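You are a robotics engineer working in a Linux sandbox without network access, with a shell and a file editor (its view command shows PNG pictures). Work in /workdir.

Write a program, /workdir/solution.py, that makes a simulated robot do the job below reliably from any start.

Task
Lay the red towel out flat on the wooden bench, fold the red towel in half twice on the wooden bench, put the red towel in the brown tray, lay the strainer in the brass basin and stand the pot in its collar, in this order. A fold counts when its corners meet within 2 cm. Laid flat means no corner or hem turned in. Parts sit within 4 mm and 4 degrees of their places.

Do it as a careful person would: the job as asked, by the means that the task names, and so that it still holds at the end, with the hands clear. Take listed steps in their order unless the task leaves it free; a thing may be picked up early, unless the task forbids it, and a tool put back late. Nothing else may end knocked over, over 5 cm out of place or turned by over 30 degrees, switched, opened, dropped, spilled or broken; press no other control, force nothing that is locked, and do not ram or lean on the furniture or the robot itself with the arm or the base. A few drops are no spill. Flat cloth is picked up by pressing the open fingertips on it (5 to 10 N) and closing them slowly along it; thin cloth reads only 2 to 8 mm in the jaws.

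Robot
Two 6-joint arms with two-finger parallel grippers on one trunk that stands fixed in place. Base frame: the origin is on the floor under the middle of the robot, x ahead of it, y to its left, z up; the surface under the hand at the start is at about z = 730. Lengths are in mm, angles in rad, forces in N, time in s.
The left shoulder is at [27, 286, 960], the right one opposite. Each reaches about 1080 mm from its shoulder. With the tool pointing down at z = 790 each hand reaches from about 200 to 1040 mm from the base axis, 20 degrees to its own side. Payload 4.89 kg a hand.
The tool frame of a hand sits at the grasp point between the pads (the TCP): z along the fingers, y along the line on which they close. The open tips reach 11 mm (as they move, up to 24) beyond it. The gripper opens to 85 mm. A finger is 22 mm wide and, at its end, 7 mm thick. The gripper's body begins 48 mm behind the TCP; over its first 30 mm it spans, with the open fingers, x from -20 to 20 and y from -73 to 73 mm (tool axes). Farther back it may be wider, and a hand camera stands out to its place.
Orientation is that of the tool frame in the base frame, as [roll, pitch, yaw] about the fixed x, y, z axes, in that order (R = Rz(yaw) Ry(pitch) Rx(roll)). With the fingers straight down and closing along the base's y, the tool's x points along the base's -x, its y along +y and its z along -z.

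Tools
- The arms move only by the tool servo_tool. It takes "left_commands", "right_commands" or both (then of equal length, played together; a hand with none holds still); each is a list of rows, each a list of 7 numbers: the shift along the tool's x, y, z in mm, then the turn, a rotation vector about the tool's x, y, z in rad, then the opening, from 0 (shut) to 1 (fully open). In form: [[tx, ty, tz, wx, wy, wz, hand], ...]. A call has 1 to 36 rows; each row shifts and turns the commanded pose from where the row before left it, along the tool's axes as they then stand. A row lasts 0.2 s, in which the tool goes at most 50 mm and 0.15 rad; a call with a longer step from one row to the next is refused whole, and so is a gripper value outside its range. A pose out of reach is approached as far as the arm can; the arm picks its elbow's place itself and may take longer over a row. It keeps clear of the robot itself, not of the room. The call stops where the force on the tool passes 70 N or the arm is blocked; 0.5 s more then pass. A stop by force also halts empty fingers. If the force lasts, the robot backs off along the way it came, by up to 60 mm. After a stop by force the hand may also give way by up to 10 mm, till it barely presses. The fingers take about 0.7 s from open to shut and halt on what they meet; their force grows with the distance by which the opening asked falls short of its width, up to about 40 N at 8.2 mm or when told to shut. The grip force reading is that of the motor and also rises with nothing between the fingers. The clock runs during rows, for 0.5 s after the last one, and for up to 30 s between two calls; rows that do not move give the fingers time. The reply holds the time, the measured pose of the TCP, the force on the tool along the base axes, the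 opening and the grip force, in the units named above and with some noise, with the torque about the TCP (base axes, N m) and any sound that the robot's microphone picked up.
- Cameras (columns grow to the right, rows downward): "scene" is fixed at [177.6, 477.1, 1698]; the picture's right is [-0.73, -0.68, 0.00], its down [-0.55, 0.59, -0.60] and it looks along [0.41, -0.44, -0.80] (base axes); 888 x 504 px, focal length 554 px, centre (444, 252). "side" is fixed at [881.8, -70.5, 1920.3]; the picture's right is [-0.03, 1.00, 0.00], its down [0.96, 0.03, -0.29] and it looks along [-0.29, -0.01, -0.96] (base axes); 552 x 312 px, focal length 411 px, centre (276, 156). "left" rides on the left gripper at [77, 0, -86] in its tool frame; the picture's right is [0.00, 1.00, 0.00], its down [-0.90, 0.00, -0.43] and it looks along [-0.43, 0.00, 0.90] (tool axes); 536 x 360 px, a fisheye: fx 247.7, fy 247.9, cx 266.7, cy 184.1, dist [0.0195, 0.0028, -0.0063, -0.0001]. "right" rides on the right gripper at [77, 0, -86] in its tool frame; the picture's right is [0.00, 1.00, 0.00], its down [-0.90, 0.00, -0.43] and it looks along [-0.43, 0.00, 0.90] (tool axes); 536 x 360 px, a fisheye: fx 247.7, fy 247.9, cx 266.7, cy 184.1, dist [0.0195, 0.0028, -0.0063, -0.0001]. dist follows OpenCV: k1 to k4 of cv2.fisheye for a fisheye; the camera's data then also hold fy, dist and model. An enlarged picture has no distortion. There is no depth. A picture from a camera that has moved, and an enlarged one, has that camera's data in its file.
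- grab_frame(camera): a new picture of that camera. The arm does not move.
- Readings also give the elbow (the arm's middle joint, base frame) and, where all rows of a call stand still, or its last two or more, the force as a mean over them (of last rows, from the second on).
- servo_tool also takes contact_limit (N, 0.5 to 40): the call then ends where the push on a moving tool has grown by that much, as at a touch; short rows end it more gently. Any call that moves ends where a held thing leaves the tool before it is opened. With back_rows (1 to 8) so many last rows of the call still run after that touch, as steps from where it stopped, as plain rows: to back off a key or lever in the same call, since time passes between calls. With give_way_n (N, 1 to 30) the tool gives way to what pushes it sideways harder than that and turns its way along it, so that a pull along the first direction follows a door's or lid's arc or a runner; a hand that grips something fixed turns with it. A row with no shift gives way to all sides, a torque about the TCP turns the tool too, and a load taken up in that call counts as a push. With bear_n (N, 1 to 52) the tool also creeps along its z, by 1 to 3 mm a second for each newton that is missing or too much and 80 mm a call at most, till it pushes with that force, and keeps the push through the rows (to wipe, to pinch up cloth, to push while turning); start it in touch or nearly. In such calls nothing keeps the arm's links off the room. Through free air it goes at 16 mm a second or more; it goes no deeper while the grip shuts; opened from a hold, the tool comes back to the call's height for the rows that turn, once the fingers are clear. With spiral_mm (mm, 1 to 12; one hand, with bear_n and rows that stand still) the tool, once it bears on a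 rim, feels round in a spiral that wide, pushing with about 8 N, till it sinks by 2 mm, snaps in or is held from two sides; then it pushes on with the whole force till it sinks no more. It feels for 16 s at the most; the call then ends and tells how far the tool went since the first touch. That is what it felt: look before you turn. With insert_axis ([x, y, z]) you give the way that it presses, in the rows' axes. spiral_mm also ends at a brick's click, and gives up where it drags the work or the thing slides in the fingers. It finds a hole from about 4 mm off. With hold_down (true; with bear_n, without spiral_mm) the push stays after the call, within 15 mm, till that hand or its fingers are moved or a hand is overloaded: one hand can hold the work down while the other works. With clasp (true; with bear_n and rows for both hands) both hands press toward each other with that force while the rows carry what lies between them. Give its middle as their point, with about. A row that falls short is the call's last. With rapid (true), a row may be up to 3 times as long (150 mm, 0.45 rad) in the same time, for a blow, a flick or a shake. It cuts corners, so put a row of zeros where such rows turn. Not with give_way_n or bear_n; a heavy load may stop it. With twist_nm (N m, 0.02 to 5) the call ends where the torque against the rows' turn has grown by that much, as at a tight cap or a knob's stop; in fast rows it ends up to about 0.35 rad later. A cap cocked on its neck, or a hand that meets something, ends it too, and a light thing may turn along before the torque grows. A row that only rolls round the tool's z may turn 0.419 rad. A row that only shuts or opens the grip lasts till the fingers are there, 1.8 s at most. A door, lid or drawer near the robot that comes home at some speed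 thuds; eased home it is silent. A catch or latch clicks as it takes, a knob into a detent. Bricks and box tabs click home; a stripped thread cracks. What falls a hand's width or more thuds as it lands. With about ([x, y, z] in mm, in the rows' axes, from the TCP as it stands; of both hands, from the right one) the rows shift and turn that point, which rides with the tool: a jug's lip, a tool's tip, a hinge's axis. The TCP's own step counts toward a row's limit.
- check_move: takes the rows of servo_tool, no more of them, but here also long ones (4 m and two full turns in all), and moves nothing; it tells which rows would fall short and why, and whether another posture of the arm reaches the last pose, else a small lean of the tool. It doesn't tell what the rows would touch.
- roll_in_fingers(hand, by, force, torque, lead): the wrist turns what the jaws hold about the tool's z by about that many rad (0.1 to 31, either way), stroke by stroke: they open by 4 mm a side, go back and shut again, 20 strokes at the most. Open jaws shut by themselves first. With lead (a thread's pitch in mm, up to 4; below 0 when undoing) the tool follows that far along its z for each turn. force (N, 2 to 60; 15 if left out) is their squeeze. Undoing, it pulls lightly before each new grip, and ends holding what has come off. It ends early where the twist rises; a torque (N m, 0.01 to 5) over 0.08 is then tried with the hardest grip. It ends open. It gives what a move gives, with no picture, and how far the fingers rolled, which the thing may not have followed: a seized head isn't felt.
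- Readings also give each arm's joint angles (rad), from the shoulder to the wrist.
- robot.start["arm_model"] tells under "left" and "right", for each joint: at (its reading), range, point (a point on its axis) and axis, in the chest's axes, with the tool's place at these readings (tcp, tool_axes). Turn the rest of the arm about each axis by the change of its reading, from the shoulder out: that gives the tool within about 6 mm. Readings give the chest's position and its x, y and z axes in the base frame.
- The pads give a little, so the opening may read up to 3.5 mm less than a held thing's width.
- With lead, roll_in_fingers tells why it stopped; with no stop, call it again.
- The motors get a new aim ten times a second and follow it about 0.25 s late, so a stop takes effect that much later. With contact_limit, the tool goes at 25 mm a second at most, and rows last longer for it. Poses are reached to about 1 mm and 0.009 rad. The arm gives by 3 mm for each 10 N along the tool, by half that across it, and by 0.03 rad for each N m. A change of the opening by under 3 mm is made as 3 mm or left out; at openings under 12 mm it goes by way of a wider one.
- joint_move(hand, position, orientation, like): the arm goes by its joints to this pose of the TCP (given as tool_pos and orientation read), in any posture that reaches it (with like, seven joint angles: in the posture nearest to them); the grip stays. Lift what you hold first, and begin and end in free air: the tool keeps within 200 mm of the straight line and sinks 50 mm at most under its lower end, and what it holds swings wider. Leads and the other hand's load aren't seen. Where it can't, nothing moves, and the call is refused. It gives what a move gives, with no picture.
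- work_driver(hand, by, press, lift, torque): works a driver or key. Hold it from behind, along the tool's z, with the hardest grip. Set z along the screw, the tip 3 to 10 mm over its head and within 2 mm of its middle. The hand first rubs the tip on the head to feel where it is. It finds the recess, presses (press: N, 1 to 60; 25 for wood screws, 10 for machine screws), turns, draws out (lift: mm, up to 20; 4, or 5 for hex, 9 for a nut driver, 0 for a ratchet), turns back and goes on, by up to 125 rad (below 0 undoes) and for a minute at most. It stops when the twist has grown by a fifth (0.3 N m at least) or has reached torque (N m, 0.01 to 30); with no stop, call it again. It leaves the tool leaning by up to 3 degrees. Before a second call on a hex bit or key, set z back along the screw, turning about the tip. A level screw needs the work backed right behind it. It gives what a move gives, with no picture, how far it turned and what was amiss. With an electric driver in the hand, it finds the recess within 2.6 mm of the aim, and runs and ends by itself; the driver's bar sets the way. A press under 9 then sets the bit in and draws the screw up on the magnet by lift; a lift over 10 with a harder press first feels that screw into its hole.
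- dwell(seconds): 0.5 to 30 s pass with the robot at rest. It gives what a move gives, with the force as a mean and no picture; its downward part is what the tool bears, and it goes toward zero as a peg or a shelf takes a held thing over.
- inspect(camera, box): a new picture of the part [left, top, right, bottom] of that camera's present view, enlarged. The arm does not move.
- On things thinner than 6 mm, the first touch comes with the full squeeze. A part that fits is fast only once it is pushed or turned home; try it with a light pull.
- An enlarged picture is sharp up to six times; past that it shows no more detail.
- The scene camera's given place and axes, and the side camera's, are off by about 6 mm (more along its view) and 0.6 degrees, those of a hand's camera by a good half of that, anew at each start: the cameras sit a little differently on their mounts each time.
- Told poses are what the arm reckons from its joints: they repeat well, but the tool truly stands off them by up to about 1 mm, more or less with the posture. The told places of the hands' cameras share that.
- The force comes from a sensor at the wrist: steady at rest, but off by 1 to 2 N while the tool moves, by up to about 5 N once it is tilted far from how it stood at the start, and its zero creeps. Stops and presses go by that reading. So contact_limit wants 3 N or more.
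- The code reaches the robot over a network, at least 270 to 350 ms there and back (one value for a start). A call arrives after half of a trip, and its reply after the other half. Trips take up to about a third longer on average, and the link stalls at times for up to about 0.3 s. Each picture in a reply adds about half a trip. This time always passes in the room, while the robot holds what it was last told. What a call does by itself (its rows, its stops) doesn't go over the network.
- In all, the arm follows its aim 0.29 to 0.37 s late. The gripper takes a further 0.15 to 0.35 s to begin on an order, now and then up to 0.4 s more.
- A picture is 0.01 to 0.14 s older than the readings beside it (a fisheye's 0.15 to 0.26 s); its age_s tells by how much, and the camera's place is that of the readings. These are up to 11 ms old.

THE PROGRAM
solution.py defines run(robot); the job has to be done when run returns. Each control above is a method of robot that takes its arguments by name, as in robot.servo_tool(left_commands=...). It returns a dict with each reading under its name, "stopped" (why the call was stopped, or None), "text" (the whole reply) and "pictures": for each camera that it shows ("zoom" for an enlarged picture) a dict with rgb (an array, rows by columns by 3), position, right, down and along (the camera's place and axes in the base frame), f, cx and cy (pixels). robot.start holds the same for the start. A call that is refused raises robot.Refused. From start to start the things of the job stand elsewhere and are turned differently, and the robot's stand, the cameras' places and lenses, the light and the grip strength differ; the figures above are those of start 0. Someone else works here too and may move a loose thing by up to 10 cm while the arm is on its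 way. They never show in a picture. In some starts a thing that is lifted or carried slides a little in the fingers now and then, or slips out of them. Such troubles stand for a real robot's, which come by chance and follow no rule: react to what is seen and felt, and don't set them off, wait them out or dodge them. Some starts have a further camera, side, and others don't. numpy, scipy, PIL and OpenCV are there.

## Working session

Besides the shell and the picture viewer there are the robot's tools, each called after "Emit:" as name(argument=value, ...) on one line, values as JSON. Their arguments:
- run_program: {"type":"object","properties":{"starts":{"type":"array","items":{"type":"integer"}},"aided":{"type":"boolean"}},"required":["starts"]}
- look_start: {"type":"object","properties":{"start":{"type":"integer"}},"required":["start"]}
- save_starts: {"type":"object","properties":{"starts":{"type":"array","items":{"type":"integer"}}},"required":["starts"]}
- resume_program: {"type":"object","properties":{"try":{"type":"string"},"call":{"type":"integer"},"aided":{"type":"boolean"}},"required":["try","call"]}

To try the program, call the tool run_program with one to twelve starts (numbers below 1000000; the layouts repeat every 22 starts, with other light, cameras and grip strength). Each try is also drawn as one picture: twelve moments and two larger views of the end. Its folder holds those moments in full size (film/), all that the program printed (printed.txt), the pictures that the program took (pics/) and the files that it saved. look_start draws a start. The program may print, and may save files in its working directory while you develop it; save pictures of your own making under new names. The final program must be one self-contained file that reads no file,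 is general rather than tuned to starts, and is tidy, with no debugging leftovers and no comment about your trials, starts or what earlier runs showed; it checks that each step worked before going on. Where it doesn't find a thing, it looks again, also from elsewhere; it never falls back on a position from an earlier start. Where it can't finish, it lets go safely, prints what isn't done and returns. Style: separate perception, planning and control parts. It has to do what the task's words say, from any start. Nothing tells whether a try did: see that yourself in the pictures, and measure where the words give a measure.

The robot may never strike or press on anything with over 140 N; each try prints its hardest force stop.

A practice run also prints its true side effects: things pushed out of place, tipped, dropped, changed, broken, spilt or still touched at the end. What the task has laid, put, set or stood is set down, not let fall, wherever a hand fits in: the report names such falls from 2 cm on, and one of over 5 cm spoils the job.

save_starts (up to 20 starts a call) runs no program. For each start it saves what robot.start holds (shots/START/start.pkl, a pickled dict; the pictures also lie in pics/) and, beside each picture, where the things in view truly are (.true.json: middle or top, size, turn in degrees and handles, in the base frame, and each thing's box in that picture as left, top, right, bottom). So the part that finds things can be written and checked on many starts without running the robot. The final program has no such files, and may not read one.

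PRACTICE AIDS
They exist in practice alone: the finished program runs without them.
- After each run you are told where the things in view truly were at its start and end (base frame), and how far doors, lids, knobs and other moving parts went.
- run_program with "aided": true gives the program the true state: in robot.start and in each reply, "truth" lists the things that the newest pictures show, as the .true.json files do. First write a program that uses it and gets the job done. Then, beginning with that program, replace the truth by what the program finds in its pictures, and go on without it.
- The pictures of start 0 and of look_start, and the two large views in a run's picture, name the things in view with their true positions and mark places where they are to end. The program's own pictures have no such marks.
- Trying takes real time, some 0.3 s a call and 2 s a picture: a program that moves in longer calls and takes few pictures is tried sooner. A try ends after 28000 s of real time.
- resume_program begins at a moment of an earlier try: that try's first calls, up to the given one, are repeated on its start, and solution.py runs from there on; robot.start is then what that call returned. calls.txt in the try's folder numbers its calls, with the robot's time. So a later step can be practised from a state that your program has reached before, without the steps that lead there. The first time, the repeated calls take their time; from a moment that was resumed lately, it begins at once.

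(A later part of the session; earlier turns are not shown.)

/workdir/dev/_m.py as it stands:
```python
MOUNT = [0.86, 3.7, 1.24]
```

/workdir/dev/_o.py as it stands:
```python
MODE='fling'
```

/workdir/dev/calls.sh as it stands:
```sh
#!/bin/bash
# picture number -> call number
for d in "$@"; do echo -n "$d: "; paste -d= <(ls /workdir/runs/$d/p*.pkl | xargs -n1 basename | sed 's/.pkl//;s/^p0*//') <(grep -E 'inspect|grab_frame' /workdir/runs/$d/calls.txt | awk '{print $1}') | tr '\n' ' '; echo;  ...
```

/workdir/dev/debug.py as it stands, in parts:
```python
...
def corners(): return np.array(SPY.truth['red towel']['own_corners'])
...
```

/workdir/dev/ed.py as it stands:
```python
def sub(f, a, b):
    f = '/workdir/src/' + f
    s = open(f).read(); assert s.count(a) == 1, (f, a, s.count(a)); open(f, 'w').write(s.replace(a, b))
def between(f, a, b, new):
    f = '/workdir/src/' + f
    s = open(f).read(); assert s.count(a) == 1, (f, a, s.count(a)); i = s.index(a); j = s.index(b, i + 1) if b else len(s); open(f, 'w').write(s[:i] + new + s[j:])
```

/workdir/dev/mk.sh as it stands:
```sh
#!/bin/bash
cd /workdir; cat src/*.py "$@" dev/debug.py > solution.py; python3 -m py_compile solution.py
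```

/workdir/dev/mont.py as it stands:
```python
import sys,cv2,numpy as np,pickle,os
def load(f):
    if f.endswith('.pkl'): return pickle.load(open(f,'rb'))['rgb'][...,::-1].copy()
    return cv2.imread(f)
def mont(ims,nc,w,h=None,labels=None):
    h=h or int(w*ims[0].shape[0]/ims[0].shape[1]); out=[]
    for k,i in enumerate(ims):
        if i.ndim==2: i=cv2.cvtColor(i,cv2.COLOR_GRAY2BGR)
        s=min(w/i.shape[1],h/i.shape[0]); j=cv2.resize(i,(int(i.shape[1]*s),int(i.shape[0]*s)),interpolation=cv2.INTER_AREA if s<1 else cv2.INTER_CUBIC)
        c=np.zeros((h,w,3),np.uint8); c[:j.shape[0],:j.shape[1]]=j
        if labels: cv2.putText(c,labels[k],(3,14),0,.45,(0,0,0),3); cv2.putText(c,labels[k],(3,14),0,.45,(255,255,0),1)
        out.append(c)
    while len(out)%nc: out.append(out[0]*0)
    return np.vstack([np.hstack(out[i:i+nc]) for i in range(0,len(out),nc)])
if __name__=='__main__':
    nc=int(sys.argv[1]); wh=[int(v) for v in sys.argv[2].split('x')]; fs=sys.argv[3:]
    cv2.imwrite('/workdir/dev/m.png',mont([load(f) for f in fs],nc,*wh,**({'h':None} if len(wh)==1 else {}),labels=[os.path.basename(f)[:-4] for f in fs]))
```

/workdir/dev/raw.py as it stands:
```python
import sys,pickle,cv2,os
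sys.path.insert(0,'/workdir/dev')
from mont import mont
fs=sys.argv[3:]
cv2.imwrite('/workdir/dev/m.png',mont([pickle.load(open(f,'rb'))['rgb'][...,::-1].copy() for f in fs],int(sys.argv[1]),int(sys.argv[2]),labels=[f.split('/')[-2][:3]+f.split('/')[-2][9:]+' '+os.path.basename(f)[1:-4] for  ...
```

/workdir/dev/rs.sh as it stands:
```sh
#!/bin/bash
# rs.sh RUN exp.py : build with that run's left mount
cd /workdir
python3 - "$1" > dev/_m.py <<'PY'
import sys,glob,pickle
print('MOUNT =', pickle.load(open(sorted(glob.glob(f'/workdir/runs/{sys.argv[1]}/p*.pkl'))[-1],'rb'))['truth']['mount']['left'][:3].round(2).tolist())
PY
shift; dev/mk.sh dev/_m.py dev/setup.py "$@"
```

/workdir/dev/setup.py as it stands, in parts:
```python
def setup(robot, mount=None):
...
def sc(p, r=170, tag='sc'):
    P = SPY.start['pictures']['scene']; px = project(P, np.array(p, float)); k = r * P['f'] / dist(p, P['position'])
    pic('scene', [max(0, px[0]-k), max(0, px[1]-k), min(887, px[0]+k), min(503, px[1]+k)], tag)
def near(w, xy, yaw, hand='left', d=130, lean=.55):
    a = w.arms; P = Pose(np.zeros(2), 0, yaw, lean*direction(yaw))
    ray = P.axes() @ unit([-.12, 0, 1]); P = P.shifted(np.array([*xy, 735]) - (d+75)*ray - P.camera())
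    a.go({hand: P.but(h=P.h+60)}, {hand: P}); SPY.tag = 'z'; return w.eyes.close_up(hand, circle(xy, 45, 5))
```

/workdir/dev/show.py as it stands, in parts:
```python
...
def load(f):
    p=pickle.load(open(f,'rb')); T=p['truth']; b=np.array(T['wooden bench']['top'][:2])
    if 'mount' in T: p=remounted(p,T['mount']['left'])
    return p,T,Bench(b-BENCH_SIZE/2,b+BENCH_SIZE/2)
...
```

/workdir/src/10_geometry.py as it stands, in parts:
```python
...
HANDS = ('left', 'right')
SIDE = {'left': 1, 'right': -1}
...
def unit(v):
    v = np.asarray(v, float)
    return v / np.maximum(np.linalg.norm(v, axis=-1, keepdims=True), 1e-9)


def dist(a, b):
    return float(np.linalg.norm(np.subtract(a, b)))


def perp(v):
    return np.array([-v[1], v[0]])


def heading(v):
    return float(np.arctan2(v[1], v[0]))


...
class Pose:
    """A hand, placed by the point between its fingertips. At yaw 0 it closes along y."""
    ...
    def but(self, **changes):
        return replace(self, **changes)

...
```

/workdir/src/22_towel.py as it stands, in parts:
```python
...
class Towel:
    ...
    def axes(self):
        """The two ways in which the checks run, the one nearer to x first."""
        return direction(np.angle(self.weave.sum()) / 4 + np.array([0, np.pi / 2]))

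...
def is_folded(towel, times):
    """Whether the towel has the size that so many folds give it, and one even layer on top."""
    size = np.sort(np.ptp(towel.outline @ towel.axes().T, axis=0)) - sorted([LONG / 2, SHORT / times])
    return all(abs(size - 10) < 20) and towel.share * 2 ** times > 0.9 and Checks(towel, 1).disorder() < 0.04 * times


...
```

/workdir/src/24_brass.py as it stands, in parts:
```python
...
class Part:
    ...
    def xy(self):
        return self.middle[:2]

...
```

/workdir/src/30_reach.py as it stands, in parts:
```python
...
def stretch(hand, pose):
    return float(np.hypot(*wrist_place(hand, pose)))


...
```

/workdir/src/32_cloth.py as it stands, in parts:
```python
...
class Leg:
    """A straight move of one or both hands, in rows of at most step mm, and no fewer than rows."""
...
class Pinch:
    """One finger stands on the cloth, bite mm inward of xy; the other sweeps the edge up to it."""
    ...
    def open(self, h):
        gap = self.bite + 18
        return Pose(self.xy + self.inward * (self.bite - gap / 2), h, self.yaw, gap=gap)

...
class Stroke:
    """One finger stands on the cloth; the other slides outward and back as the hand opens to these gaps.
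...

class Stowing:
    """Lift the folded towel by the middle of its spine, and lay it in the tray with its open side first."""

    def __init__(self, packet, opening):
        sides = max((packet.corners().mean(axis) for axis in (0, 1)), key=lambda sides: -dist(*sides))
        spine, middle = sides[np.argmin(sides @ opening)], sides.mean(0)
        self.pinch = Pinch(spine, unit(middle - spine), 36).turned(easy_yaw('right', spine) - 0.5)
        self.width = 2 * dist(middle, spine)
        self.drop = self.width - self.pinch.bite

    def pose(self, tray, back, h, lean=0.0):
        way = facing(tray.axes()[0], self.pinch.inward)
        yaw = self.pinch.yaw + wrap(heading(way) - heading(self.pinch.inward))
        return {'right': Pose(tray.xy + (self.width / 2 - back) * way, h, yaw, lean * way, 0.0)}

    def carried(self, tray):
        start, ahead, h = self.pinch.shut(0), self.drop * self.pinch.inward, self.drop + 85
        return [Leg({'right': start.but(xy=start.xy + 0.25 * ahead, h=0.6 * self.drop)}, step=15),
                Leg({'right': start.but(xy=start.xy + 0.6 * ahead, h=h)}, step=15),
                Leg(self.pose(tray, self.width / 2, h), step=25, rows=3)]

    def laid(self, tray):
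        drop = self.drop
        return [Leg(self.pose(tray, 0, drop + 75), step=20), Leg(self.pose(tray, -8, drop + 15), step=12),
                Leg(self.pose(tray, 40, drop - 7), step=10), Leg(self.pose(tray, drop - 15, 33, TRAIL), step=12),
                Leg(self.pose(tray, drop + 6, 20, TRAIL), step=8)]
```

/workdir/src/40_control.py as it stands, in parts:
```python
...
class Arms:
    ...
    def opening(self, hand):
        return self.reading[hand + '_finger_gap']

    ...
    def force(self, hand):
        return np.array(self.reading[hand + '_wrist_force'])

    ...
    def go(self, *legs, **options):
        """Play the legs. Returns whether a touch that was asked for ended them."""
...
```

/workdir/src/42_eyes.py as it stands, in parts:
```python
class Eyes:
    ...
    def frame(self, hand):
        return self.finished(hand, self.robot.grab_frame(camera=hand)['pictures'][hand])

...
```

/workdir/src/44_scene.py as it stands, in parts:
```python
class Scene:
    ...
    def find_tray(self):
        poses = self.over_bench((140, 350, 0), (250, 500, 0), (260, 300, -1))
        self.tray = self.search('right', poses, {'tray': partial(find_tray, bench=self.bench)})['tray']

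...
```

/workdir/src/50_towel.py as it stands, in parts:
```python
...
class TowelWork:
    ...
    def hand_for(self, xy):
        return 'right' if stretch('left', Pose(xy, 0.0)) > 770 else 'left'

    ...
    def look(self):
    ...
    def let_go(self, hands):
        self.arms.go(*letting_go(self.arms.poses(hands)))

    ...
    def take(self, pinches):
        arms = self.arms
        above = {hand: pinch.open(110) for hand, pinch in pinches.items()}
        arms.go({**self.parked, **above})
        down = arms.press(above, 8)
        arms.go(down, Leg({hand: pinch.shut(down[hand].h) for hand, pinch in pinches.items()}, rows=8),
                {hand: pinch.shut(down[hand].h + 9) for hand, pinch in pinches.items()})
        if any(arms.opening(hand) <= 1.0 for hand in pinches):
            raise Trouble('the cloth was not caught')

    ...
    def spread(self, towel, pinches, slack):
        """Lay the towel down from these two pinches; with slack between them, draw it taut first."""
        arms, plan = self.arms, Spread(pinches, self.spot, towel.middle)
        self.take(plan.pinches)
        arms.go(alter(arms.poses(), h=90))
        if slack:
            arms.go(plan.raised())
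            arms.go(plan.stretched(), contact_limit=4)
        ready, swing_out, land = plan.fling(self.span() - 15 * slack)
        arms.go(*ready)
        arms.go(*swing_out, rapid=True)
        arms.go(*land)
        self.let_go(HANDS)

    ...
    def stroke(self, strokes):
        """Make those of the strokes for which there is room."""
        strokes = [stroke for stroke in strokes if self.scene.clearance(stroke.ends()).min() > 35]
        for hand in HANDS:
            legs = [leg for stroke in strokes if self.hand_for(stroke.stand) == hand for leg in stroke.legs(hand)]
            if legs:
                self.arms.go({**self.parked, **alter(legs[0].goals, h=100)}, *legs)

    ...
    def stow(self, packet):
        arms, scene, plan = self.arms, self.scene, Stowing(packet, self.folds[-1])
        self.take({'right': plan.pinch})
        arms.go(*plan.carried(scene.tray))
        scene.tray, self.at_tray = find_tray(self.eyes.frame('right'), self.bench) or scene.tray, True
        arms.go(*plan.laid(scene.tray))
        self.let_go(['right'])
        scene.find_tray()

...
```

```bash
cd /workdir && grep -n -A12 -m1 'corner_heights' runs/048_start139/log.txt | cut -c1-200; grep -B3 -A3 -m1 'held thing' runs/048_start139/log.txt | cut -c1-420;  grep -B3 -A5 -m1 'held thing' runs/048_start133/log.txt | cut -c1-420; dev/calls.sh 048_start132 048_start136 048_start135 048_start140 048_start141 | cut -c1-700
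```

```text
74:-- corner_heights [56.  0. 52. 50.]
75-== stroke
76-  [347] t=174.6 l [414.3, -191.3, 24.9] F[0.9, 1.3, 5.7] g30.8 r [518.7, -471.6, 261.1] F[-0.3, 0.1, -0.4] g84.8 
77-  [358] t=182.8 l [651.8, -225.3, 25.6] F[1.1, -1.1, 4.7] g20.7 r [519.1, -471.6, 260.9] F[-0.6, -0.3, -0.5] g84.8 
78-  [372] t=191.0 l [692.1, 134.2, 24.8] F[-2.4, -2.2, 9.2] g32.0 r [518.8, -472.0, 260.9] F[-0.3, -0.5, -0.1] g84.8 
79-  [386] t=197.5 l [707.7, 146.3, 60.6] F[0.1, -0.2, -0.4] g70.4 r [519.1, -471.9, 260.8] F[-0.4, -0.4, -0.4] g84.8 
80-  [395] t=200.3 l [645.7, -0.9, 405.3] F[0.4, 0.2, 0.8] g85.2 r [519.6, -471.8, 260.7] F[-0.5, -0.2, -0.7] g84.8 
81-pic 15 stroke [[760, 35, 732], [719, -98, 752], [706, 30, 744], [541, -116, 731]] 0.28 788.0
82--- read_sheet (np.float64(0.29), None)
83-== recover
84-  [399] t=202.5 l [645.8, -1.7, 405.5] F[0.0, 0.5, 0.9] g85.2 r [520.5, -471.5, 260.8] F[-0.4, 0.3, -0.5] g84.8 
85-pic 16 recover [[760, 35, 732], [719, -98, 752], [706, 30, 744], [541, -116, 731]] 0.28 788.0
86--- read_sheet (np.float64(0.29), None)
  [923] t=497.6 l [445.3, 226.5, 88.3] F[-0.7, -0.7, 2.1] g24.5 r [697.8, 195.9, 92.5] F[-2.0, -1.5, -1.8] g24.0 
== stroke
  [940] t=506.5 l [450.4, 180.2, 17.7] F[-0.1, -1.1, 7.9] g76.3 r [520.1, -471.7, 259.6] F[-1.4, -0.2, -0.8] g85.2 
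  [945] t=508.2 l [479.7, 175.7, 63.0] F[0.0, -0.1, 0.1] g65.3 r [520.5, -471.8, 259.3] F[-0.9, -0.7, -1.1] g85.2 stopped in row 3 (left hand): the held thing left the tool; the commanded pose is now the measured one
!! stroke stopped in row 3 (left hand): the held thing left the tool; the commanded pose is now the measured one
!! fold stopped in row 3 (left hand): the held thing left the tool; the commanded pose is now the measured one
== recover
  [463] t=241.2 l [657.2, 258.2, 127.8] F[-0.2, -0.6, 0.8] g61.2 r [396.4, 226.5, 131.0] F[0.0, -0.6, 0.2] g61.6 
  [466] t=243.7 l [656.9, 258.5, 19.7] F[0.2, 0.2, 2.7] g61.6 r [399.2, 225.9, 19.9] F[-0.3, -0.8, 2.2] g62.0 
  [475] t=246.8 l [660.8, 228.9, 31.5] F[-0.6, -0.6, -0.3] g2.0 r [403.5, 197.0, 32.0] F[-0.4, 0.4, -1.0] g8.2 
  [485] t=250.3 l [718.7, -99.4, 39.0] F[-1.1, -0.5, 0.1] g2.0 r [452.3, -131.7, 37.3] F[0.8, 0.2, 0.4] g0.0 stopped in row 12 (right hand): the held thing left the tool; the commanded pose is now the measured one
!! fold stopped in row 12 (right hand): the held thing left the tool; the commanded pose is now the measured one
== recover
  [494] t=253.5 l [713.8, -128.9, 101.4] F[-0.5, 0.1, 0.3] g24.2 r [458.1, -169.1, 95.8] F[1.0, -0.3, -0.4] g24.2 
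  [498] t=257.4 l [645.8, 41.2, 404.6] F[0.0, -1.0, -0.1] g85.0 r [520.6, -429.7, 260.1] F[0.1, 0.0, -0.5] g84.6 
pic 16 recover [[465, -54, 745], [448, -148, 748], [734, -124, 732], [708, -94, 761]] 0.49 761.0
048_start132: 1_find_bench=2 2_find_parts=4 3_find_tray=6 4_find_tray=8 5_calibrate=10 6_calibrate=12 7_calibrate=14 8_trail=22 9_trail=30 10_spread=42 11_spread=54 12_stroke=57 13_spread=67 14_stroke=70 15_curls=72 16_curls=74 17_stroke=84 18_stroke=94 19_stow=99 20_find_tray=103 21_find_tray=105 22_recover=113 23_recover=115 24_trail=123 25_spread=135 
048_start136: 1_find_bench=2 2_find_parts=4 3_find_tray=6 4_find_tray=8 5_find_tray=10 6_calibrate=12 7_calibrate=14 8_calibrate=16 9_calibrate=18 10_trail=26 11_trail=34 12_spread=46 13_spread=58 14_stroke=62 15_curls=64 16_curls=66 17_spread=76 18_stroke=79 19_curls=81 20_curls=83 21_stroke=93 22_stroke=104 23_stow=109 24_find_tray=113 25_find_tray=115 26_recover=118 27_recover=121 28_recover=124 
048_start135: 1_find_bench=2 2_find_parts=4 3_find_tray=6 4_find_tray=8 5_calibrate=10 6_calibrate=12 7_calibrate=14 8_trail=22 9_trail=30 10_spread=42 11_spread=54 12_curls=56 13_curls=58 14_stroke=68 15_stroke=78 16_trail=86 17_recover=92 18_trail=100 19_spread=112 20_stroke=118 21_stroke=124 22_stroke=129 23_stroke=134 24_spread=144 25_stroke=147 26_curls=149 27_curls=151 28_stroke=155 29_curls=157 30_curls=159 
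048_start140: 1_find_bench=2 2_find_parts=4 3_find_tray=6 4_find_tray=8 5_calibrate=10 6_calibrate=12 7_calibrate=14 8_trail=22 9_recover=28 10_recover=34 11_trail=42 12_spread=54 13_spread=66 14_curls=68 15_curls=70 16_stroke=80 17_stroke=90 18_trail=98 19_trail=106 20_spread=118 
048_start141: 1_find_bench=2 2_find_parts=4 3_find_tray=6 4_find_tray=8 5_calibrate=10 6_calibrate=12 7_calibrate=14 8_trail=22 9_trail=30 10_spread=42 11_stroke=48 12_spread=58 13_stroke=64 14_spread=74 15_stroke=77 16_stroke=80 17_curls=82 18_curls=84 19_stroke=88 20_curls=90 21_curls=92 22_spread=102 23_stroke=106 24_curls=108 25_curls=110 26_stroke=114 27_curls=116 28_curls=118 29_stroke=128 30_stroke=138 31_trail=146 32_trail=154 33_spread=166 
```

```bash
cd /workdir && python3 - <<'E'
exec(open('dev/ed.py').read())
between('32_cloth.py','class Stowing',None,'''class Stowing:
    """Lift the folded towel by both ends of its spine, and lay it in the tray with its open side first."""

    def __init__(self, packet):
        spine, open_side = packet.corners()[:, ::-1]
        self.way, self.width = perp(unit(spine[1] - spine[0])), dist(spine.mean(0), open_side.mean(0))
        self.start, self.span, self.drop = spine.mean(0), max(dist(*spine) - 30, 172), self.width - 36
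        self.pinches = {hand: Pinch(pose.xy, self.way, 36, pose.yaw) for hand, pose in self.both(self.start, self.way, 0).items()}

    def both(self, xy, way, h, lean=0.0):
        return {hand: Pose(xy + side * self.span / 2 * perp(way), h, heading(way) - side * np.pi / 2, lean * way, 0.0)
                for hand, side in SIDE.items()}

    def over(self, tray, back, h, lean=0.0):
        way = tray.axes()[0]
        return self.both(tray.xy + (self.width / 2 - back) * way, way, h, lean)

    def carried(self, tray):
        drop = self.drop
        return [Leg(self.both(self.start + (36 + 0.25 * drop) * self.way, self.way, 0.6 * drop), step=15),
                Leg(self.both(self.start + (36 + 0.6 * drop) * self.way, self.way, drop + 85), step=15),
                Leg(self.over(tray, self.width / 2, drop + 85), step=25, rows=3)]

    def laid(self, tray):
        drop, over = self.drop, partial(self.over, tray)
        return [Leg(over(0, drop + 75), step=20), Leg(over(-8, drop + 15), step=12), Leg(over(40, drop - 7), step=10),
                Leg(over(drop - 15, 33, 0.45), step=12), Leg(over(drop + 6, 20, 0.45), step=8)]


''')
sub('50_towel.py','Stowing(packet, self.folds[-1])','Stowing(packet)')
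sub('50_towel.py',"self.take({'right': plan.pinch})","self.take(plan.pinches)")
sub('50_towel.py',"self.let_go(['right'])","self.let_go(HANDS)")
sub('50_towel.py',"        scene.find_tray()","        arms.go({'left': self.parked['left']})\n        scene.find_tray()")
E
cat > dev/e33.py <<'E'
def st(tag, c, r=90): sc([*c[:2], 740], r, tag); print(tag, corners().astype(int).tolist())
def run(robot):
    w = setup(robot, None); a = w.arms; w.eyes.mount['left'][:3] = MOUNTS[int(SPY.truth['red towel']['lies_open'] > .4)]; t = w.look()
    print(corners().astype(int).tolist())
    if t.share < .4:
        w.scene.find_tray(); tray = w.scene.tray; plan = Stowing(t); w.take(plan.pinches); print([a.opening(h) for h in HANDS]); st('took', t.middle, 150)
        a.go(*plan.carried(tray)); print(tray, find_tray(w.eyes.frame('right'), w.bench)); st('hang', tray.xy, 300)
        a.go(*plan.laid(tray)); st('laid', tray.xy, 200); w.let_go(HANDS); w.at_tray = True; t = w.look(); print(corners().astype(int).tolist(), is_folded(t, 2))
    else:
        c = t.corners()[0, 0]
        for ins, d, h in (((22, 45), (0, 15), 1), ((22, 35), (-10, 0), 1), ((22, 35), (0, -10), -3), ((22, 35), (0, 15), -3)):
            p = Pose(c + ins, 50, 0., gap=0.); a.go({'left': p}, {'left': p.but(h=12)}, Leg({'left': p.but(h=h)}, step=5)); f = a.force('left')
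            p = p.but(xy=p.xy + d); a.go(Leg({'left': p.but(h=h)}, step=4), {'left': p.but(h=h)}, {'left': p}); t = w.look(); c = t.corners()[0, 0]
            print(ins, d, h, f, corners().astype(int).tolist())
E
python3 - > dev/_m.py <<'PY'
import sys,glob,pickle
print('MOUNTS =', [pickle.load(open(sorted(glob.glob(f'/workdir/runs/{r}/p*.pkl'))[-1],'rb'))['truth']['mount']['left'][:3].round(2).tolist() for r in ('048_start132','048_start140')])
PY
dev/mk.sh dev/_m.py dev/setup.py dev/e33.py
```

```text
(no output)
```

Emit:
resume_program(try="048_start132", call=94, aided=true)

```text
start 132: the program ran to its end; ended at 328 s after 15 calls; force stops 0; side effects: gamchha is still touched; picture: runs/049_start132/film.png
truly, at the start (base frame, mm): red towel middle [654.0, 334.0, 752.0], its own corners [[706.0, 233.0, 731.0], [629.0, 354.0, 731.0], [566.0, 313.0, 731.0], [742.0, 354.0, 731.0]], 20% lying open; wooden bench top [728.0, -120.0, 730.0], turned 90.0 degrees; towel tray top [451.0, -402.0, 735.0], turned -88.0 degrees; brass basin middle [680.0, -301.0, 755.0], turned -90.0 degrees; brass strainer middle [707.0, -528.0, 744.0], turned 36.0 degrees; brass water pot middle [827.0, -356.0, 783.0], turned 158.0 degrees; reed mat middle [728.0, -385.0, 732.0], turned -90.0 degrees; brown tray middle [451.0, -402.0, 741.0], turned -88.0 degrees
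truly, at the end (base frame, mm): red towel middle [468.0, -401.0, 745.0], its own corners [[545.0, -486.0, 738.0], [531.0, -476.0, 736.0], [528.0, -490.0, 769.0], [545.0, -484.0, 767.0]], 24% lying open; wooden bench top [728.0, -120.0, 730.0], turned 90.0 degrees; towel tray top [451.0, -402.0, 735.0], turned -88.0 degrees; brass basin middle [680.0, -301.0, 755.0], turned -90.0 degrees; brass strainer middle [707.0, -528.0, 744.0], turned 36.0 degrees; brass water pot middle [827.0, -356.0, 783.0], turned 158.0 degrees; brown tray middle [451.0, -402.0, 741.0], turned -88.0 degrees; reed mat middle [728.0, -385.0, 732.0], turned -90.0 degrees
[[731, -140, 733], [724, -140, 731], [716, -131, 753], [729, -133, 747]]
[6.9, 2.6]
took [[741, -141, 733], [734, -141, 731], [724, -134, 753], [739, -133, 748]]
Tray(xy=array([ 448., -402.]), yaw=np.float64(0.06000000000000072)) None
hang [[456, -491, 789], [442, -481, 780], [485, -493, 818], [476, -488, 800]]
EXC Trouble('a pose was out of reach')
```

Emit:
resume_program(try="048_start140", call=80, aided=true)

```text
start 140: the program ran to its end; ended at 289 s after 21 calls; force stops 0; side effects: none; picture: runs/050_start140/film.png
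truly, at the start (base frame, mm): red towel middle [627.0, 179.0, 750.0], its own corners [[725.0, 110.0, 731.0], [591.0, 185.0, 731.0], [567.0, 113.0, 731.0], [698.0, 250.0, 731.0]], 22% lying open; wooden bench top [678.0, -270.0, 730.0], turned 90.0 degrees; towel tray top [400.0, -517.0, 735.0], turned -91.0 degrees; brass basin middle [622.0, -408.0, 755.0], turned -179.0 degrees; brass strainer middle [714.0, -660.0, 744.0], turned -8.0 degrees; brass water pot middle [820.0, -514.0, 781.0], turned 123.0 degrees; reed mat middle [678.0, -535.0, 732.0], turned -90.0 degrees; brown tray middle [400.0, -517.0, 741.0], turned -91.0 degrees
truly, at the end (base frame, mm): red towel middle [586.0, -85.0, 733.0], its own corners [[730.0, -172.0, 731.0], [732.0, -184.0, 738.0], [447.0, -193.0, 731.0], [435.0, -170.0, 736.0]], 52% lying open; wooden bench top [678.0, -270.0, 730.0], turned 90.0 degrees; towel tray top [400.0, -517.0, 735.0], turned -91.0 degrees; brass basin middle [622.0, -408.0, 755.0], turned -179.0 degrees; brass strainer middle [714.0, -660.0, 744.0], turned -8.0 degrees; brass water pot middle [820.0, -514.0, 781.0], turned 123.0 degrees; brown tray middle [400.0, -517.0, 741.0], turned -91.0 degrees; reed mat middle [678.0, -535.0, 732.0], turned -90.0 degrees
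[[735, -168, 731], [738, -180, 738], [452, -191, 731], [438, -167, 736]]
(22, 45) (0, 15) 1 [-0.3  0.7  3.4] [[735, -168, 731], [737, -181, 738], [451, -187, 731], [439, -164, 736]]
(22, 35) (-10, 0) 1 [-0.1  0.5  3.4] [[729, -172, 731], [731, -184, 738], [444, -188, 731], [432, -163, 736]]
(22, 35) (0, -10) -3 [-1.6  2.7 12. ] [[730, -172, 731], [732, -184, 738], [448, -199, 731], [434, -174, 736]]
(22, 35) (0, 15) -3 [-2.4  2.6 12.9] [[730, -172, 731], [732, -184, 738], [447, -193, 731], [435, -170, 736]]
```

```bash
cd /workdir; ls -l --time-style=full-iso runs/049*/log.txt runs/050*/log.txt; python3 dev/raw.py 6 320 runs/049*/p00[3-7]*.pkl runs/050*/p001*.pkl
```

```text
-rw-r--r-- 1 agent agent 1952 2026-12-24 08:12:28.139923541 +0000 runs/049_start132/log.txt
-rw-r--r-- 1 agent agent 1544 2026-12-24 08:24:19.419770887 +0000 runs/050_start140/log.txt
```

View /workdir/dev/m.png

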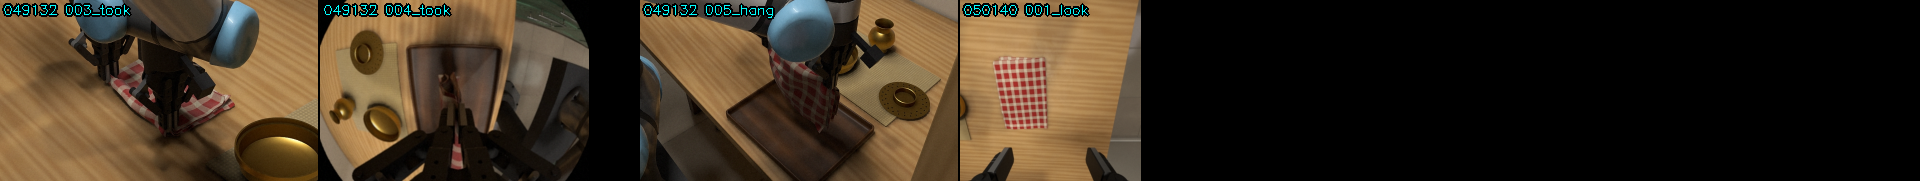

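```bash
cd /workdir; tail -12 runs/049*/log.txt | cut -c1-600 | grep -v '^    \|File'; grep -A1 'out of reach' runs/049*/log.txt | cut -c1-700 | head -3;  grep -A1 -m2 'out of reach' runs/048_start142/log.txt | cut -c1-700
```

```text
   joints [1.091, 0.963, 0.0, 1.216, 2.377, 1.979, -0.457] [-0.745, 0.185, 0.0, 2.705, 3.04, 1.349, -2.353]
Traceback (most recent call last):
<run_path>.Trouble: a pose was out of reach

  [118] t=327.8 l [401.9, -317.8, 50.0] F[0.7, 0.1, -0.2] g6.3 r [414.7, -492.9, 49.6] F[-0.1, -1.0, 0.9] g2.6 left hand out of reach, approached as far as the arm can: row 26 (row 26: the arm would meet the other arm; short by 3.0 mm and 0.0 rad)
   joints [1.091, 0.963, 0.0, 1.216, 2.377, 1.979, -0.457] [-0.745, 0.185, 0.0, 2.705, 3.04, 1.349, -2.353]
--
  [844] t=389.5 l [384.9, -400.1, 163.3] F[0.2, -1.0, -0.5] g4.4 left hand out of reach, approached as far as the arm can: row 4 (row 4: the arm would meet the other arm; short by 38.0 mm and 0.035 rad)
   joints [1.033, 1.0, 0.0, 0.742, 1.855, 1.541, -0.539] [-0.199, -0.04, 0.0, 2.011, 1.969, 1.573, -0.197]
!! trail a pose was out of reach
== recover
```

```bash
cd /workdir && python3 - <<'E'
exec(open('dev/ed.py').read())
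between('32_cloth.py','    def both(self, xy, way, h, lean=0.0):','    def over(','''    def both(self, xy, way, h, lean=0.0):
        """The left hand leans away from the right one, which gives their wrists room."""
        return {hand: Pose(xy + side * self.span / 2 * perp(way), h, heading(way) - side * np.pi / 2,
                           lean * way - (0.1 + 0.15 * side) * perp(way), 0.0) for hand, side in SIDE.items()}

''')
sub('50_towel.py',"if stretch('left', Pose(xy, 0.0)) > 770 else","if stretch('left', Pose(xy, 0.0)) > 770 or xy[1] < self.spot[1] - 250 else")
E
cat > dev/e33.py <<'E'
def st(tag, c, r=90): sc([*c[:2], 740], r, tag); K = corners(); print(tag, K[1].astype(int), (K[[0, 3, 2]] - K[1]).astype(int).tolist())
def run(robot):
    w = setup(robot, MOUNT); a = w.arms; t = w.look(); c = t.corners()[1, 0]; X, Y = t.axes()
    def view(): near(w, c - 20 * X, np.pi / 2, 'left', d=90, lean=.8); K = corners(); print('  ', K[1].astype(int), (K[[0, 3, 2]] - K[1]).astype(int).tolist())
    st('start', c)
    w.stroke([Stroke(c - 48 * X + 12 * Y, X, np.r_[14:39:6, 38, 38, 32:7:-6, 8, 8, 14:57:6])]); a.go(w.parked); st('uncurl', c)
    t = w.look()
    w.scene.find_tray(); tray = w.scene.tray; plan = Stowing(t); w.take(plan.pinches); print([a.opening(h) for h in HANDS]); st('took', t.middle, 150)
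    a.go(*plan.carried(tray)); st('hang', tray.xy, 200)
    a.go(*plan.laid(tray)); st('laid', tray.xy, 200); w.let_go(HANDS); w.at_tray = True; a.go({'left': w.parked['left']}); t = w.look(); st('end', tray.xy, 150); print(is_folded(t, 2))
E
dev/rs.sh 048_start132 dev/e33.py
```

```text
(no output)
```

Emit:
resume_program(try="048_start132", call=94, aided=true)

```text
start 132: the program ran to its end; ended at 352 s after 23 calls; force stops 0; side effects: none; picture: runs/051_start132/film.png
truly, at the start (base frame, mm): red towel middle [654.0, 334.0, 752.0], its own corners [[706.0, 233.0, 731.0], [629.0, 354.0, 731.0], [566.0, 313.0, 731.0], [742.0, 354.0, 731.0]], 20% lying open; wooden bench top [728.0, -120.0, 730.0], turned 90.0 degrees; towel tray top [451.0, -402.0, 735.0], turned -88.0 degrees; brass basin middle [680.0, -301.0, 755.0], turned -90.0 degrees; brass strainer middle [707.0, -528.0, 744.0], turned 36.0 degrees; brass water pot middle [827.0, -356.0, 783.0], turned 158.0 degrees; reed mat middle [728.0, -385.0, 732.0], turned -90.0 degrees; brown tray middle [451.0, -402.0, 741.0], turned -88.0 degrees
truly, at the end (base frame, mm): red towel middle [470.0, -383.0, 746.0], its own corners [[515.0, -415.0, 736.0], [524.0, -469.0, 736.0], [528.0, -488.0, 740.0], [549.0, -393.0, 737.0]], 26% lying open; wooden bench top [728.0, -120.0, 730.0], turned 90.0 degrees; towel tray top [451.0, -402.0, 735.0], turned -88.0 degrees; brass basin middle [680.0, -301.0, 755.0], turned -90.0 degrees; brass strainer middle [707.0, -528.0, 744.0], turned 36.0 degrees; brass water pot middle [827.0, -356.0, 783.0], turned 158.0 degrees; brown tray middle [451.0, -402.0, 741.0], turned -88.0 degrees; reed mat middle [728.0, -385.0, 732.0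], turned -90.0 degrees
start [ 724 -140  731] [[7, 0, 2], [5, 7, 16], [-8, 9, 22]]
uncurl [ 726 -140  731] [[7, -1, 1], [6, 6, 15], [-4, 5, 15]]
[7.3, 2.3]
took [ 753 -128  731] [[7, 0, 1], [4, 8, 18], [-20, -9, 13]]
hang [ 442 -472  780] [[6, 56, -36], [20, 67, -29], [41, -15, 33]]
laid [ 524 -469  736] [[-9, 54, 0], [25, 76, 1], [2, -21, 4]]
EXC Trouble('a pose was out of reach')
```

```bash
cd /workdir; python3 dev/raw.py 4 450 $(ls runs/051*/p*.pkl | grep -v find_tray | tail -n +2) $(ls runs/051*/p*laid.pkl | tail -1)
```

```text
(no output)
```

View /workdir/dev/m.png

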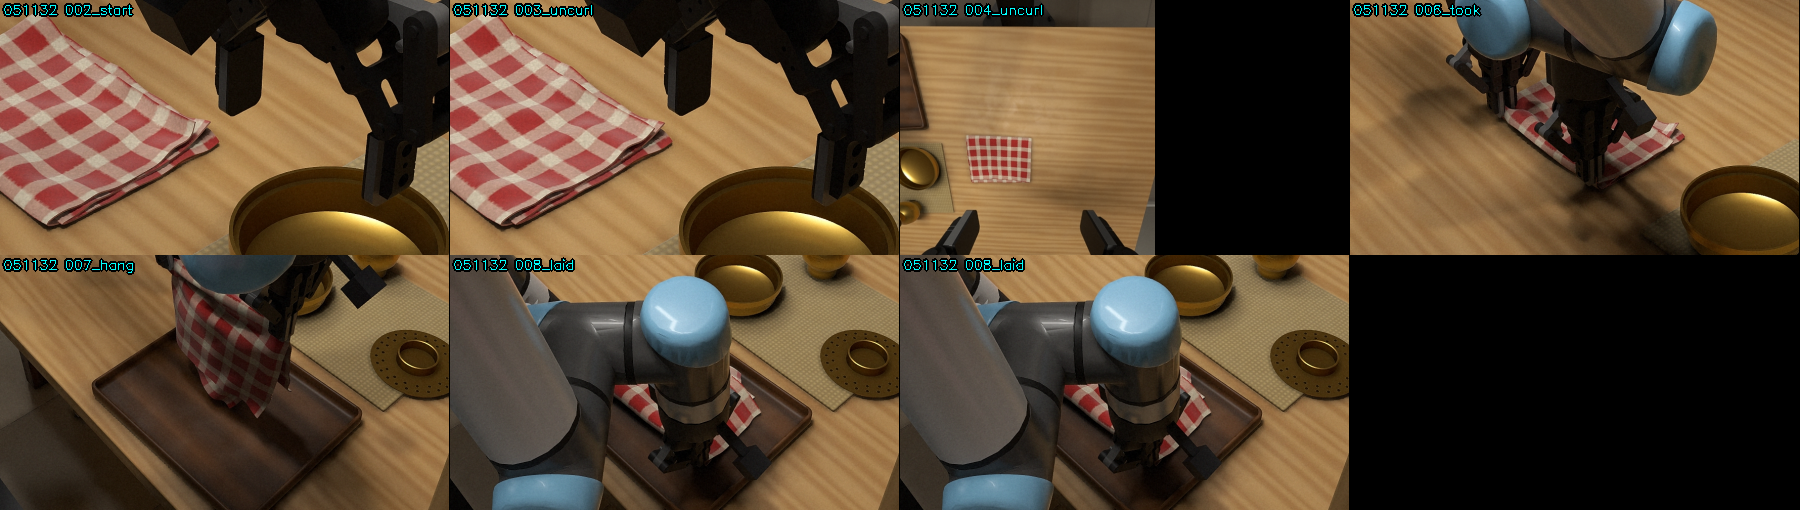

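```bash
cd /workdir; grep -B4 'took' runs/051*/log.txt | cut -c1-170; grep 'out of reach' runs/051*/log.txt | cut -c1-400|head -1; for r in 132 134 136 138 142 143; do grep -A3 '== stow' runs/048_start$r/log.txt | tail -2 | cut -c1-80 | tr '\n' ' '; echo; done; for r in runs/048*; do echo $r $(grep -A3 '== fold' $r/log.txt >/dev/null; awk '/== fold/{n=0;f=1} f&&/^  \[/{n++; if(n==3){print; f=0}}' $r/log.txt | grep -o 'g[0-9.]*' | tr '\n' ' '); done
```

```text
pic 5 find_tray [[733, -141, 732], [726, -140, 731], [722, -135, 746], [732, -134, 746]] 0.27 749.0
  [36] t=328.1 l [597.6, 50.6, 129.3] F[-0.7, -0.4, -0.4] g54.1 r [589.7, -123.0, 129.8] F[-0.6, -0.3, 0.9] g53.1 
  [38] t=330.4 l [599.2, 51.1, 22.9] F[-0.9, 0.0, 4.0] g54.5 r [590.7, -122.9, 23.9] F[0.2, -1.4, 8.4] g53.5 
  [49] t=333.4 l [625.3, 50.4, 32.3] F[-0.5, -1.3, 0.0] g7.3 r [617.1, -124.4, 33.3] F[-0.7, 0.4, 0.5] g2.3 
pic 6 took [[760, -128, 732], [753, -128, 731], [733, -137, 744], [757, -120, 749]] 0.24 755.0
  [122] t=352.3 l [377.4, -305.8, 60.2] F[0.1, 0.5, -0.2] g23.8 r [396.7, -497.0, 77.4] F[-0.6, -0.4, 0.3] g24.1 left hand out of reach, approached as far as the arm can: row 4 (row 4: the arm would meet the other arm; short by 13.0 mm and 0.0 rad)
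  [658] t=299.8 r [593.7, -35.1, 23.0] F[-0.4, -1.0, 5.0] g54.5    [674] t=303.4 r [619.8, -35.0, 32.8] F[-0.5, -0.1, 1.5] g2.6  
  [816] t=404.3 r [578.7, -51.9, 23.5] F[-1.3, -0.7, 6.0] g54.3    [829] t=408.8 r [605.4, -50.2, 32.8] F[-1.9, -0.6, 0.7] g2.5  
  [601] t=321.4 r [663.8, 258.4, 22.9] F[0.5, 0.6, 5.2] g53.3    [614] t=324.9 r [690.5, 256.0, 32.3] F[0.7, -0.5, -0.2] g8.8  
  [560] t=313.9 r [579.4, -43.5, 22.4] F[-0.1, 0.9, 4.2] g54.4    [576] t=317.8 r [605.6, -43.1, 33.0] F[0.0, 0.2, 0.0] g7.7  
  [725] t=344.3 r [588.8, -21.6, 23.1] F[0.3, 0.0, 5.4] g54.3    [736] t=347.3 r [614.5, -23.8, 33.1] F[0.3, 0.1, 1.0] g5.3  
  [1011] t=524.8 r [561.5, -35.8, 22.6] F[-0.3, -0.5, 6.4] g54.2    [1025] t=528.5 r [586.3, -33.5, 33.1] F[-0.2, 0.4, 0.1] g3.1  
runs/048_start132 g2.3 g1.7 g4.0 g2.6
runs/048_start133 g2.0 g8.2 g2.7 g2.7 g3.9 g3.1
runs/048_start134 g2.8 g9.2 g2.8 g2.8
runs/048_start135 g2.4 g3.2 g4.0 g1.9
runs/048_start136 g9.5 g2.9 g2.9 g2.3
runs/048_start137 g1.9 g3.7
runs/048_start138 g2.6 g2.9 g3.2 g3.2 g10.2 g2.9 g3.8 g3.8
runs/048_start139 g3.2 g2.4 g2.4 g2.0
runs/048_start140 g2.6 g2.9 g3.8 g2.6
runs/048_start141 g2.7 g2.7 g3.6 g2.7
runs/048_start142 g3.3 g2.9 g2.9 g4.0
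runs/048_start143 g2.5 g6.5 g2.5 g3.1
```

```bash
cd /workdir && python3 - <<'E'
exec(open('dev/ed.py').read())
between('32_cloth.py','class Stowing',None,'''class Stowing:
    """Lift the folded towel by both ends of its spine, and lay it in the tray with its open side first."""
    BITE = 56.0
    AWAY = 1

    def __init__(self, packet):
        spine, open_side = packet.corners()[:, ::-1]
        self.way, self.width = perp(unit(spine[1] - spine[0])), dist(spine.mean(0), open_side.mean(0))
        self.start, self.span, self.drop = spine.mean(0), max(dist(*spine) - 36, 172), self.width - self.BITE
        self.pinches = {hand: Pinch(pose.xy, self.way, self.BITE, pose.yaw)
                        for hand, pose in self.both(self.start, self.way, 0).items()}

    def both(self, xy, way, h, lean=0.0):
        return {hand: Pose(xy + side * self.span / 2 * perp(way), h, heading(way) - side * np.pi / 2, lean * way, 0.0)
                for hand, side in SIDE.items()}

    def over(self, tray, ahead, h):
        way = tray.axes()[0]
        return self.both(tray.xy + self.AWAY * (ahead - self.width / 2) * way + 15 * perp(way), way, h, -0.2 - 0.1 * self.AWAY)

    def carried(self, tray):
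        drop, start = self.drop, self.start + self.BITE * self.way
        return [Leg(self.both(start + 0.25 * drop * self.way, self.way, 0.6 * drop), step=15),
                Leg(self.both(start + 0.6 * drop * self.way, self.way, drop + 95), step=15),
                Leg(self.over(tray, self.width / 2, drop + 95), step=25, rows=3)]

    def laid(self, tray):
        drop, over = self.drop, partial(self.over, tray)
        return [Leg(over(0, drop + 75), step=20), Leg(over(-8, drop + 15), step=12), Leg(over(40, drop - 7), step=10),
                Leg(over(drop - 15, 33), step=12), Leg(over(drop, 20), step=8)]


''')
sub('32_cloth.py','gap = self.bite + 18','gap = self.bite + 15')
sub('50_towel.py','pinches.items()}, rows=8)','pinches.items()}, rows=10)')
E
cat > dev/e33.py <<'E'
def st(tag, c, r=90): sc([*c[:2], 740], r, tag); K = corners(); print(tag, K[1].astype(int), (K[[0, 3, 2]] - K[1]).astype(int).tolist())
def run(robot):
    w = setup(robot, MOUNT); a = w.arms; t = w.look(); Stowing.AWAY = AWAY
    tray = w.scene.tray; plan = Stowing(t); w.take(plan.pinches); print([a.opening(h) for h in HANDS]); st('took', t.middle, 150); w.eyes.frame('right')
    a.go(*plan.carried(tray)); st('hang', tray.xy, 200); w.eyes.frame('right')
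    a.go(*plan.laid(tray)); w.eyes.frame('right'); w.let_go(HANDS); w.at_tray = True; a.go({'left': w.parked['left']}); t = w.look(); st('end', tray.xy, 150); print(is_folded(t, 2))
E
echo "AWAY = 1" > dev/_o.py; dev/rs.sh 048_start132 dev/_o.py dev/e33.py
```

```text
(no output)
```

Emit:
resume_program(try="048_start132", call=94, aided=true)

```text
start 132: the program ran to its end; ended at 341 s after 20 calls; force stops 0; side effects: none; picture: runs/052_start132/film.png
truly, at the start (base frame, mm): red towel middle [654.0, 334.0, 752.0], its own corners [[706.0, 233.0, 731.0], [629.0, 354.0, 731.0], [566.0, 313.0, 731.0], [742.0, 354.0, 731.0]], 20% lying open; wooden bench top [728.0, -120.0, 730.0], turned 90.0 degrees; towel tray top [451.0, -402.0, 735.0], turned -88.0 degrees; brass basin middle [680.0, -301.0, 755.0], turned -90.0 degrees; brass strainer middle [707.0, -528.0, 744.0], turned 36.0 degrees; brass water pot middle [827.0, -356.0, 783.0], turned 158.0 degrees; reed mat middle [728.0, -385.0, 732.0], turned -90.0 degrees; brown tray middle [451.0, -402.0, 741.0], turned -88.0 degrees
truly, at the end (base frame, mm): red towel middle [443.0, -393.0, 741.0], its own corners [[376.0, -498.0, 743.0], [370.0, -493.0, 750.0], [425.0, -487.0, 736.0], [382.0, -488.0, 736.0]], 26% lying open; wooden bench top [728.0, -120.0, 730.0], turned 90.0 degrees; towel tray top [451.0, -402.0, 735.0], turned -88.0 degrees; brass basin middle [680.0, -301.0, 755.0], turned -90.0 degrees; brass strainer middle [707.0, -528.0, 744.0], turned 36.0 degrees; brass water pot middle [827.0, -356.0, 783.0], turned 158.0 degrees; brown tray middle [451.0, -402.0, 741.0], turned -88.0 degrees
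[5.6, 7.9]
took [ 727 -145  731] [[7, -1, 2], [6, 7, 17], [-9, 7, 22]]
hang [ 435 -495  817] [[19, -1, -4], [33, 11, -3], [37, 10, 15]]
end [ 370 -493  750] [[6, -5, -7], [12, 5, -14], [55, 6, -14]]
False
```

```bash
cd /workdir; python3 dev/raw.py 4 450 $(ls runs/052*/p*.pkl | grep -v find_tray | tail -n +2)
```

```text
(no output)
```

View /workdir/dev/m.png

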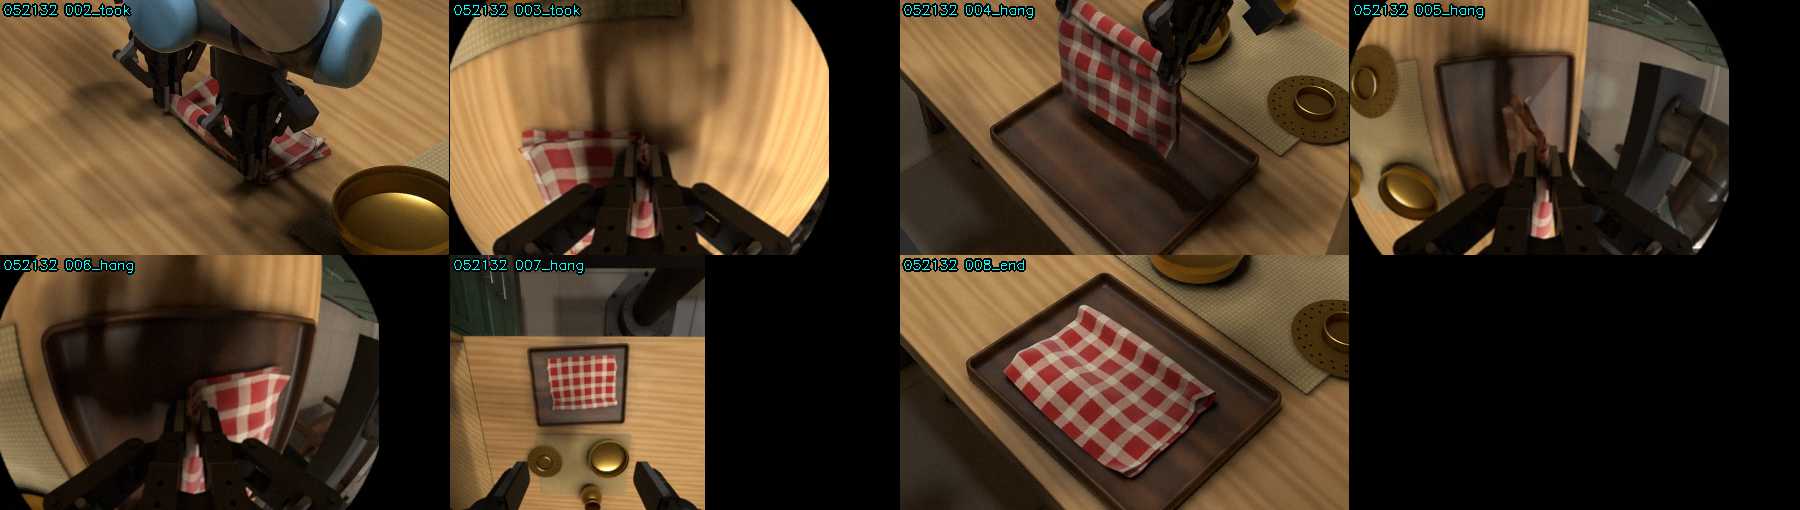

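```bash
cd /workdir; echo "AWAY = -1" > dev/_o.py; sed -i 's/; w.eyes.frame(.right.)//' dev/e33.py; dev/rs.sh 048_start132 dev/_o.py dev/e33.py
```

```text
(no output)
```

Emit:
resume_program(try="048_start132", call=94, aided=true)

```text
start 132: the program ran to its end; ended at 338 s after 17 calls; force stops 0; side effects: none; picture: runs/053_start132/film.png
truly, at the start (base frame, mm): red towel middle [654.0, 334.0, 752.0], its own corners [[706.0, 233.0, 731.0], [629.0, 354.0, 731.0], [566.0, 313.0, 731.0], [742.0, 354.0, 731.0]], 20% lying open; wooden bench top [728.0, -120.0, 730.0], turned 90.0 degrees; towel tray top [451.0, -402.0, 735.0], turned -88.0 degrees; brass basin middle [680.0, -301.0, 755.0], turned -90.0 degrees; brass strainer middle [707.0, -528.0, 744.0], turned 36.0 degrees; brass water pot middle [827.0, -356.0, 783.0], turned 158.0 degrees; reed mat middle [728.0, -385.0, 732.0], turned -90.0 degrees; brown tray middle [451.0, -402.0, 741.0], turned -88.0 degrees
truly, at the end (base frame, mm): red towel middle [456.0, -393.0, 742.0], its own corners [[536.0, -487.0, 736.0], [519.0, -489.0, 736.0], [519.0, -484.0, 757.0], [540.0, -474.0, 753.0]], 25% lying open; wooden bench top [728.0, -120.0, 730.0], turned 90.0 degrees; towel tray top [451.0, -402.0, 735.0], turned -88.0 degrees; brass basin middle [680.0, -301.0, 755.0], turned -90.0 degrees; brass strainer middle [707.0, -528.0, 744.0], turned 36.0 degrees; brass water pot middle [827.0, -356.0, 783.0], turned 158.0 degrees; brown tray middle [451.0, -402.0, 741.0], turned -88.0 degrees
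[5.3, 7.6]
took [ 728 -145  731] [[7, -1, 2], [5, 8, 16], [-10, 8, 22]]
hang [ 437 -491  818] [[20, -2, -3], [34, 10, -1], [37, 9, 16]]
end [ 519 -489  736] [[17, 2, 0], [21, 15, 17], [0, 5, 21]]
False
```

```bash
cd /workdir; python3 dev/raw.py 4 450 $(ls runs/053*/p*.pkl | grep -v find_tray | tail -n +3)
```

```text
(no output)
```

View /workdir/dev/m.png

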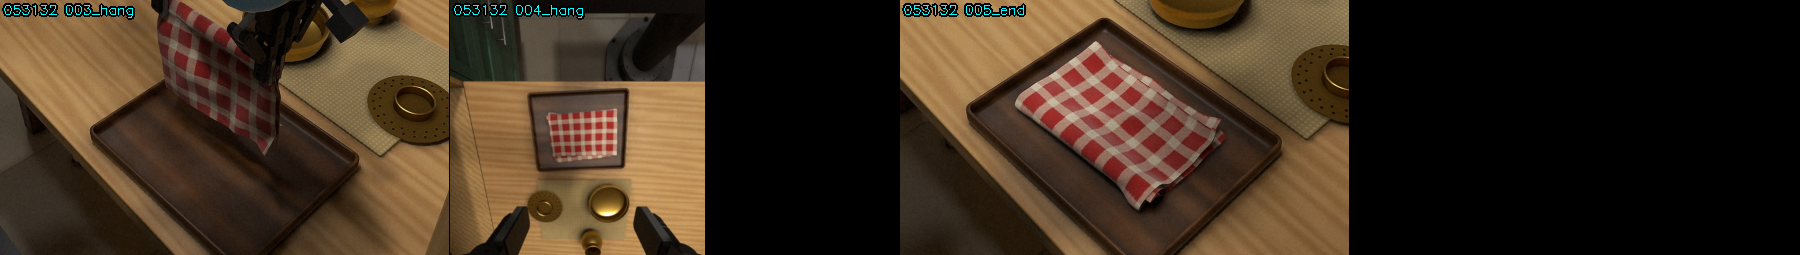

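```bash
cd /workdir; python3 - <<'E'
exec(open('dev/ed.py').read())
between('32_cloth.py','        return [Leg(over(0, drop + 75)',None,'''        return [Leg(over(-35, drop + 65), step=20), Leg(over(-45, drop + 25), step=12), Leg(over(-5, drop - 15), step=10),
                Leg(over(drop - 35, 30), step=12), Leg(over(drop + 12, 20), step=8)]


''')
E
dev/rs.sh 048_start132 dev/_o.py dev/e33.py; grep is_folded runs/053*/log.txt
```

```text
-- is_folded (2, False, array([182., 242.]), np.float64(0.328), np.float64(0.03))
```

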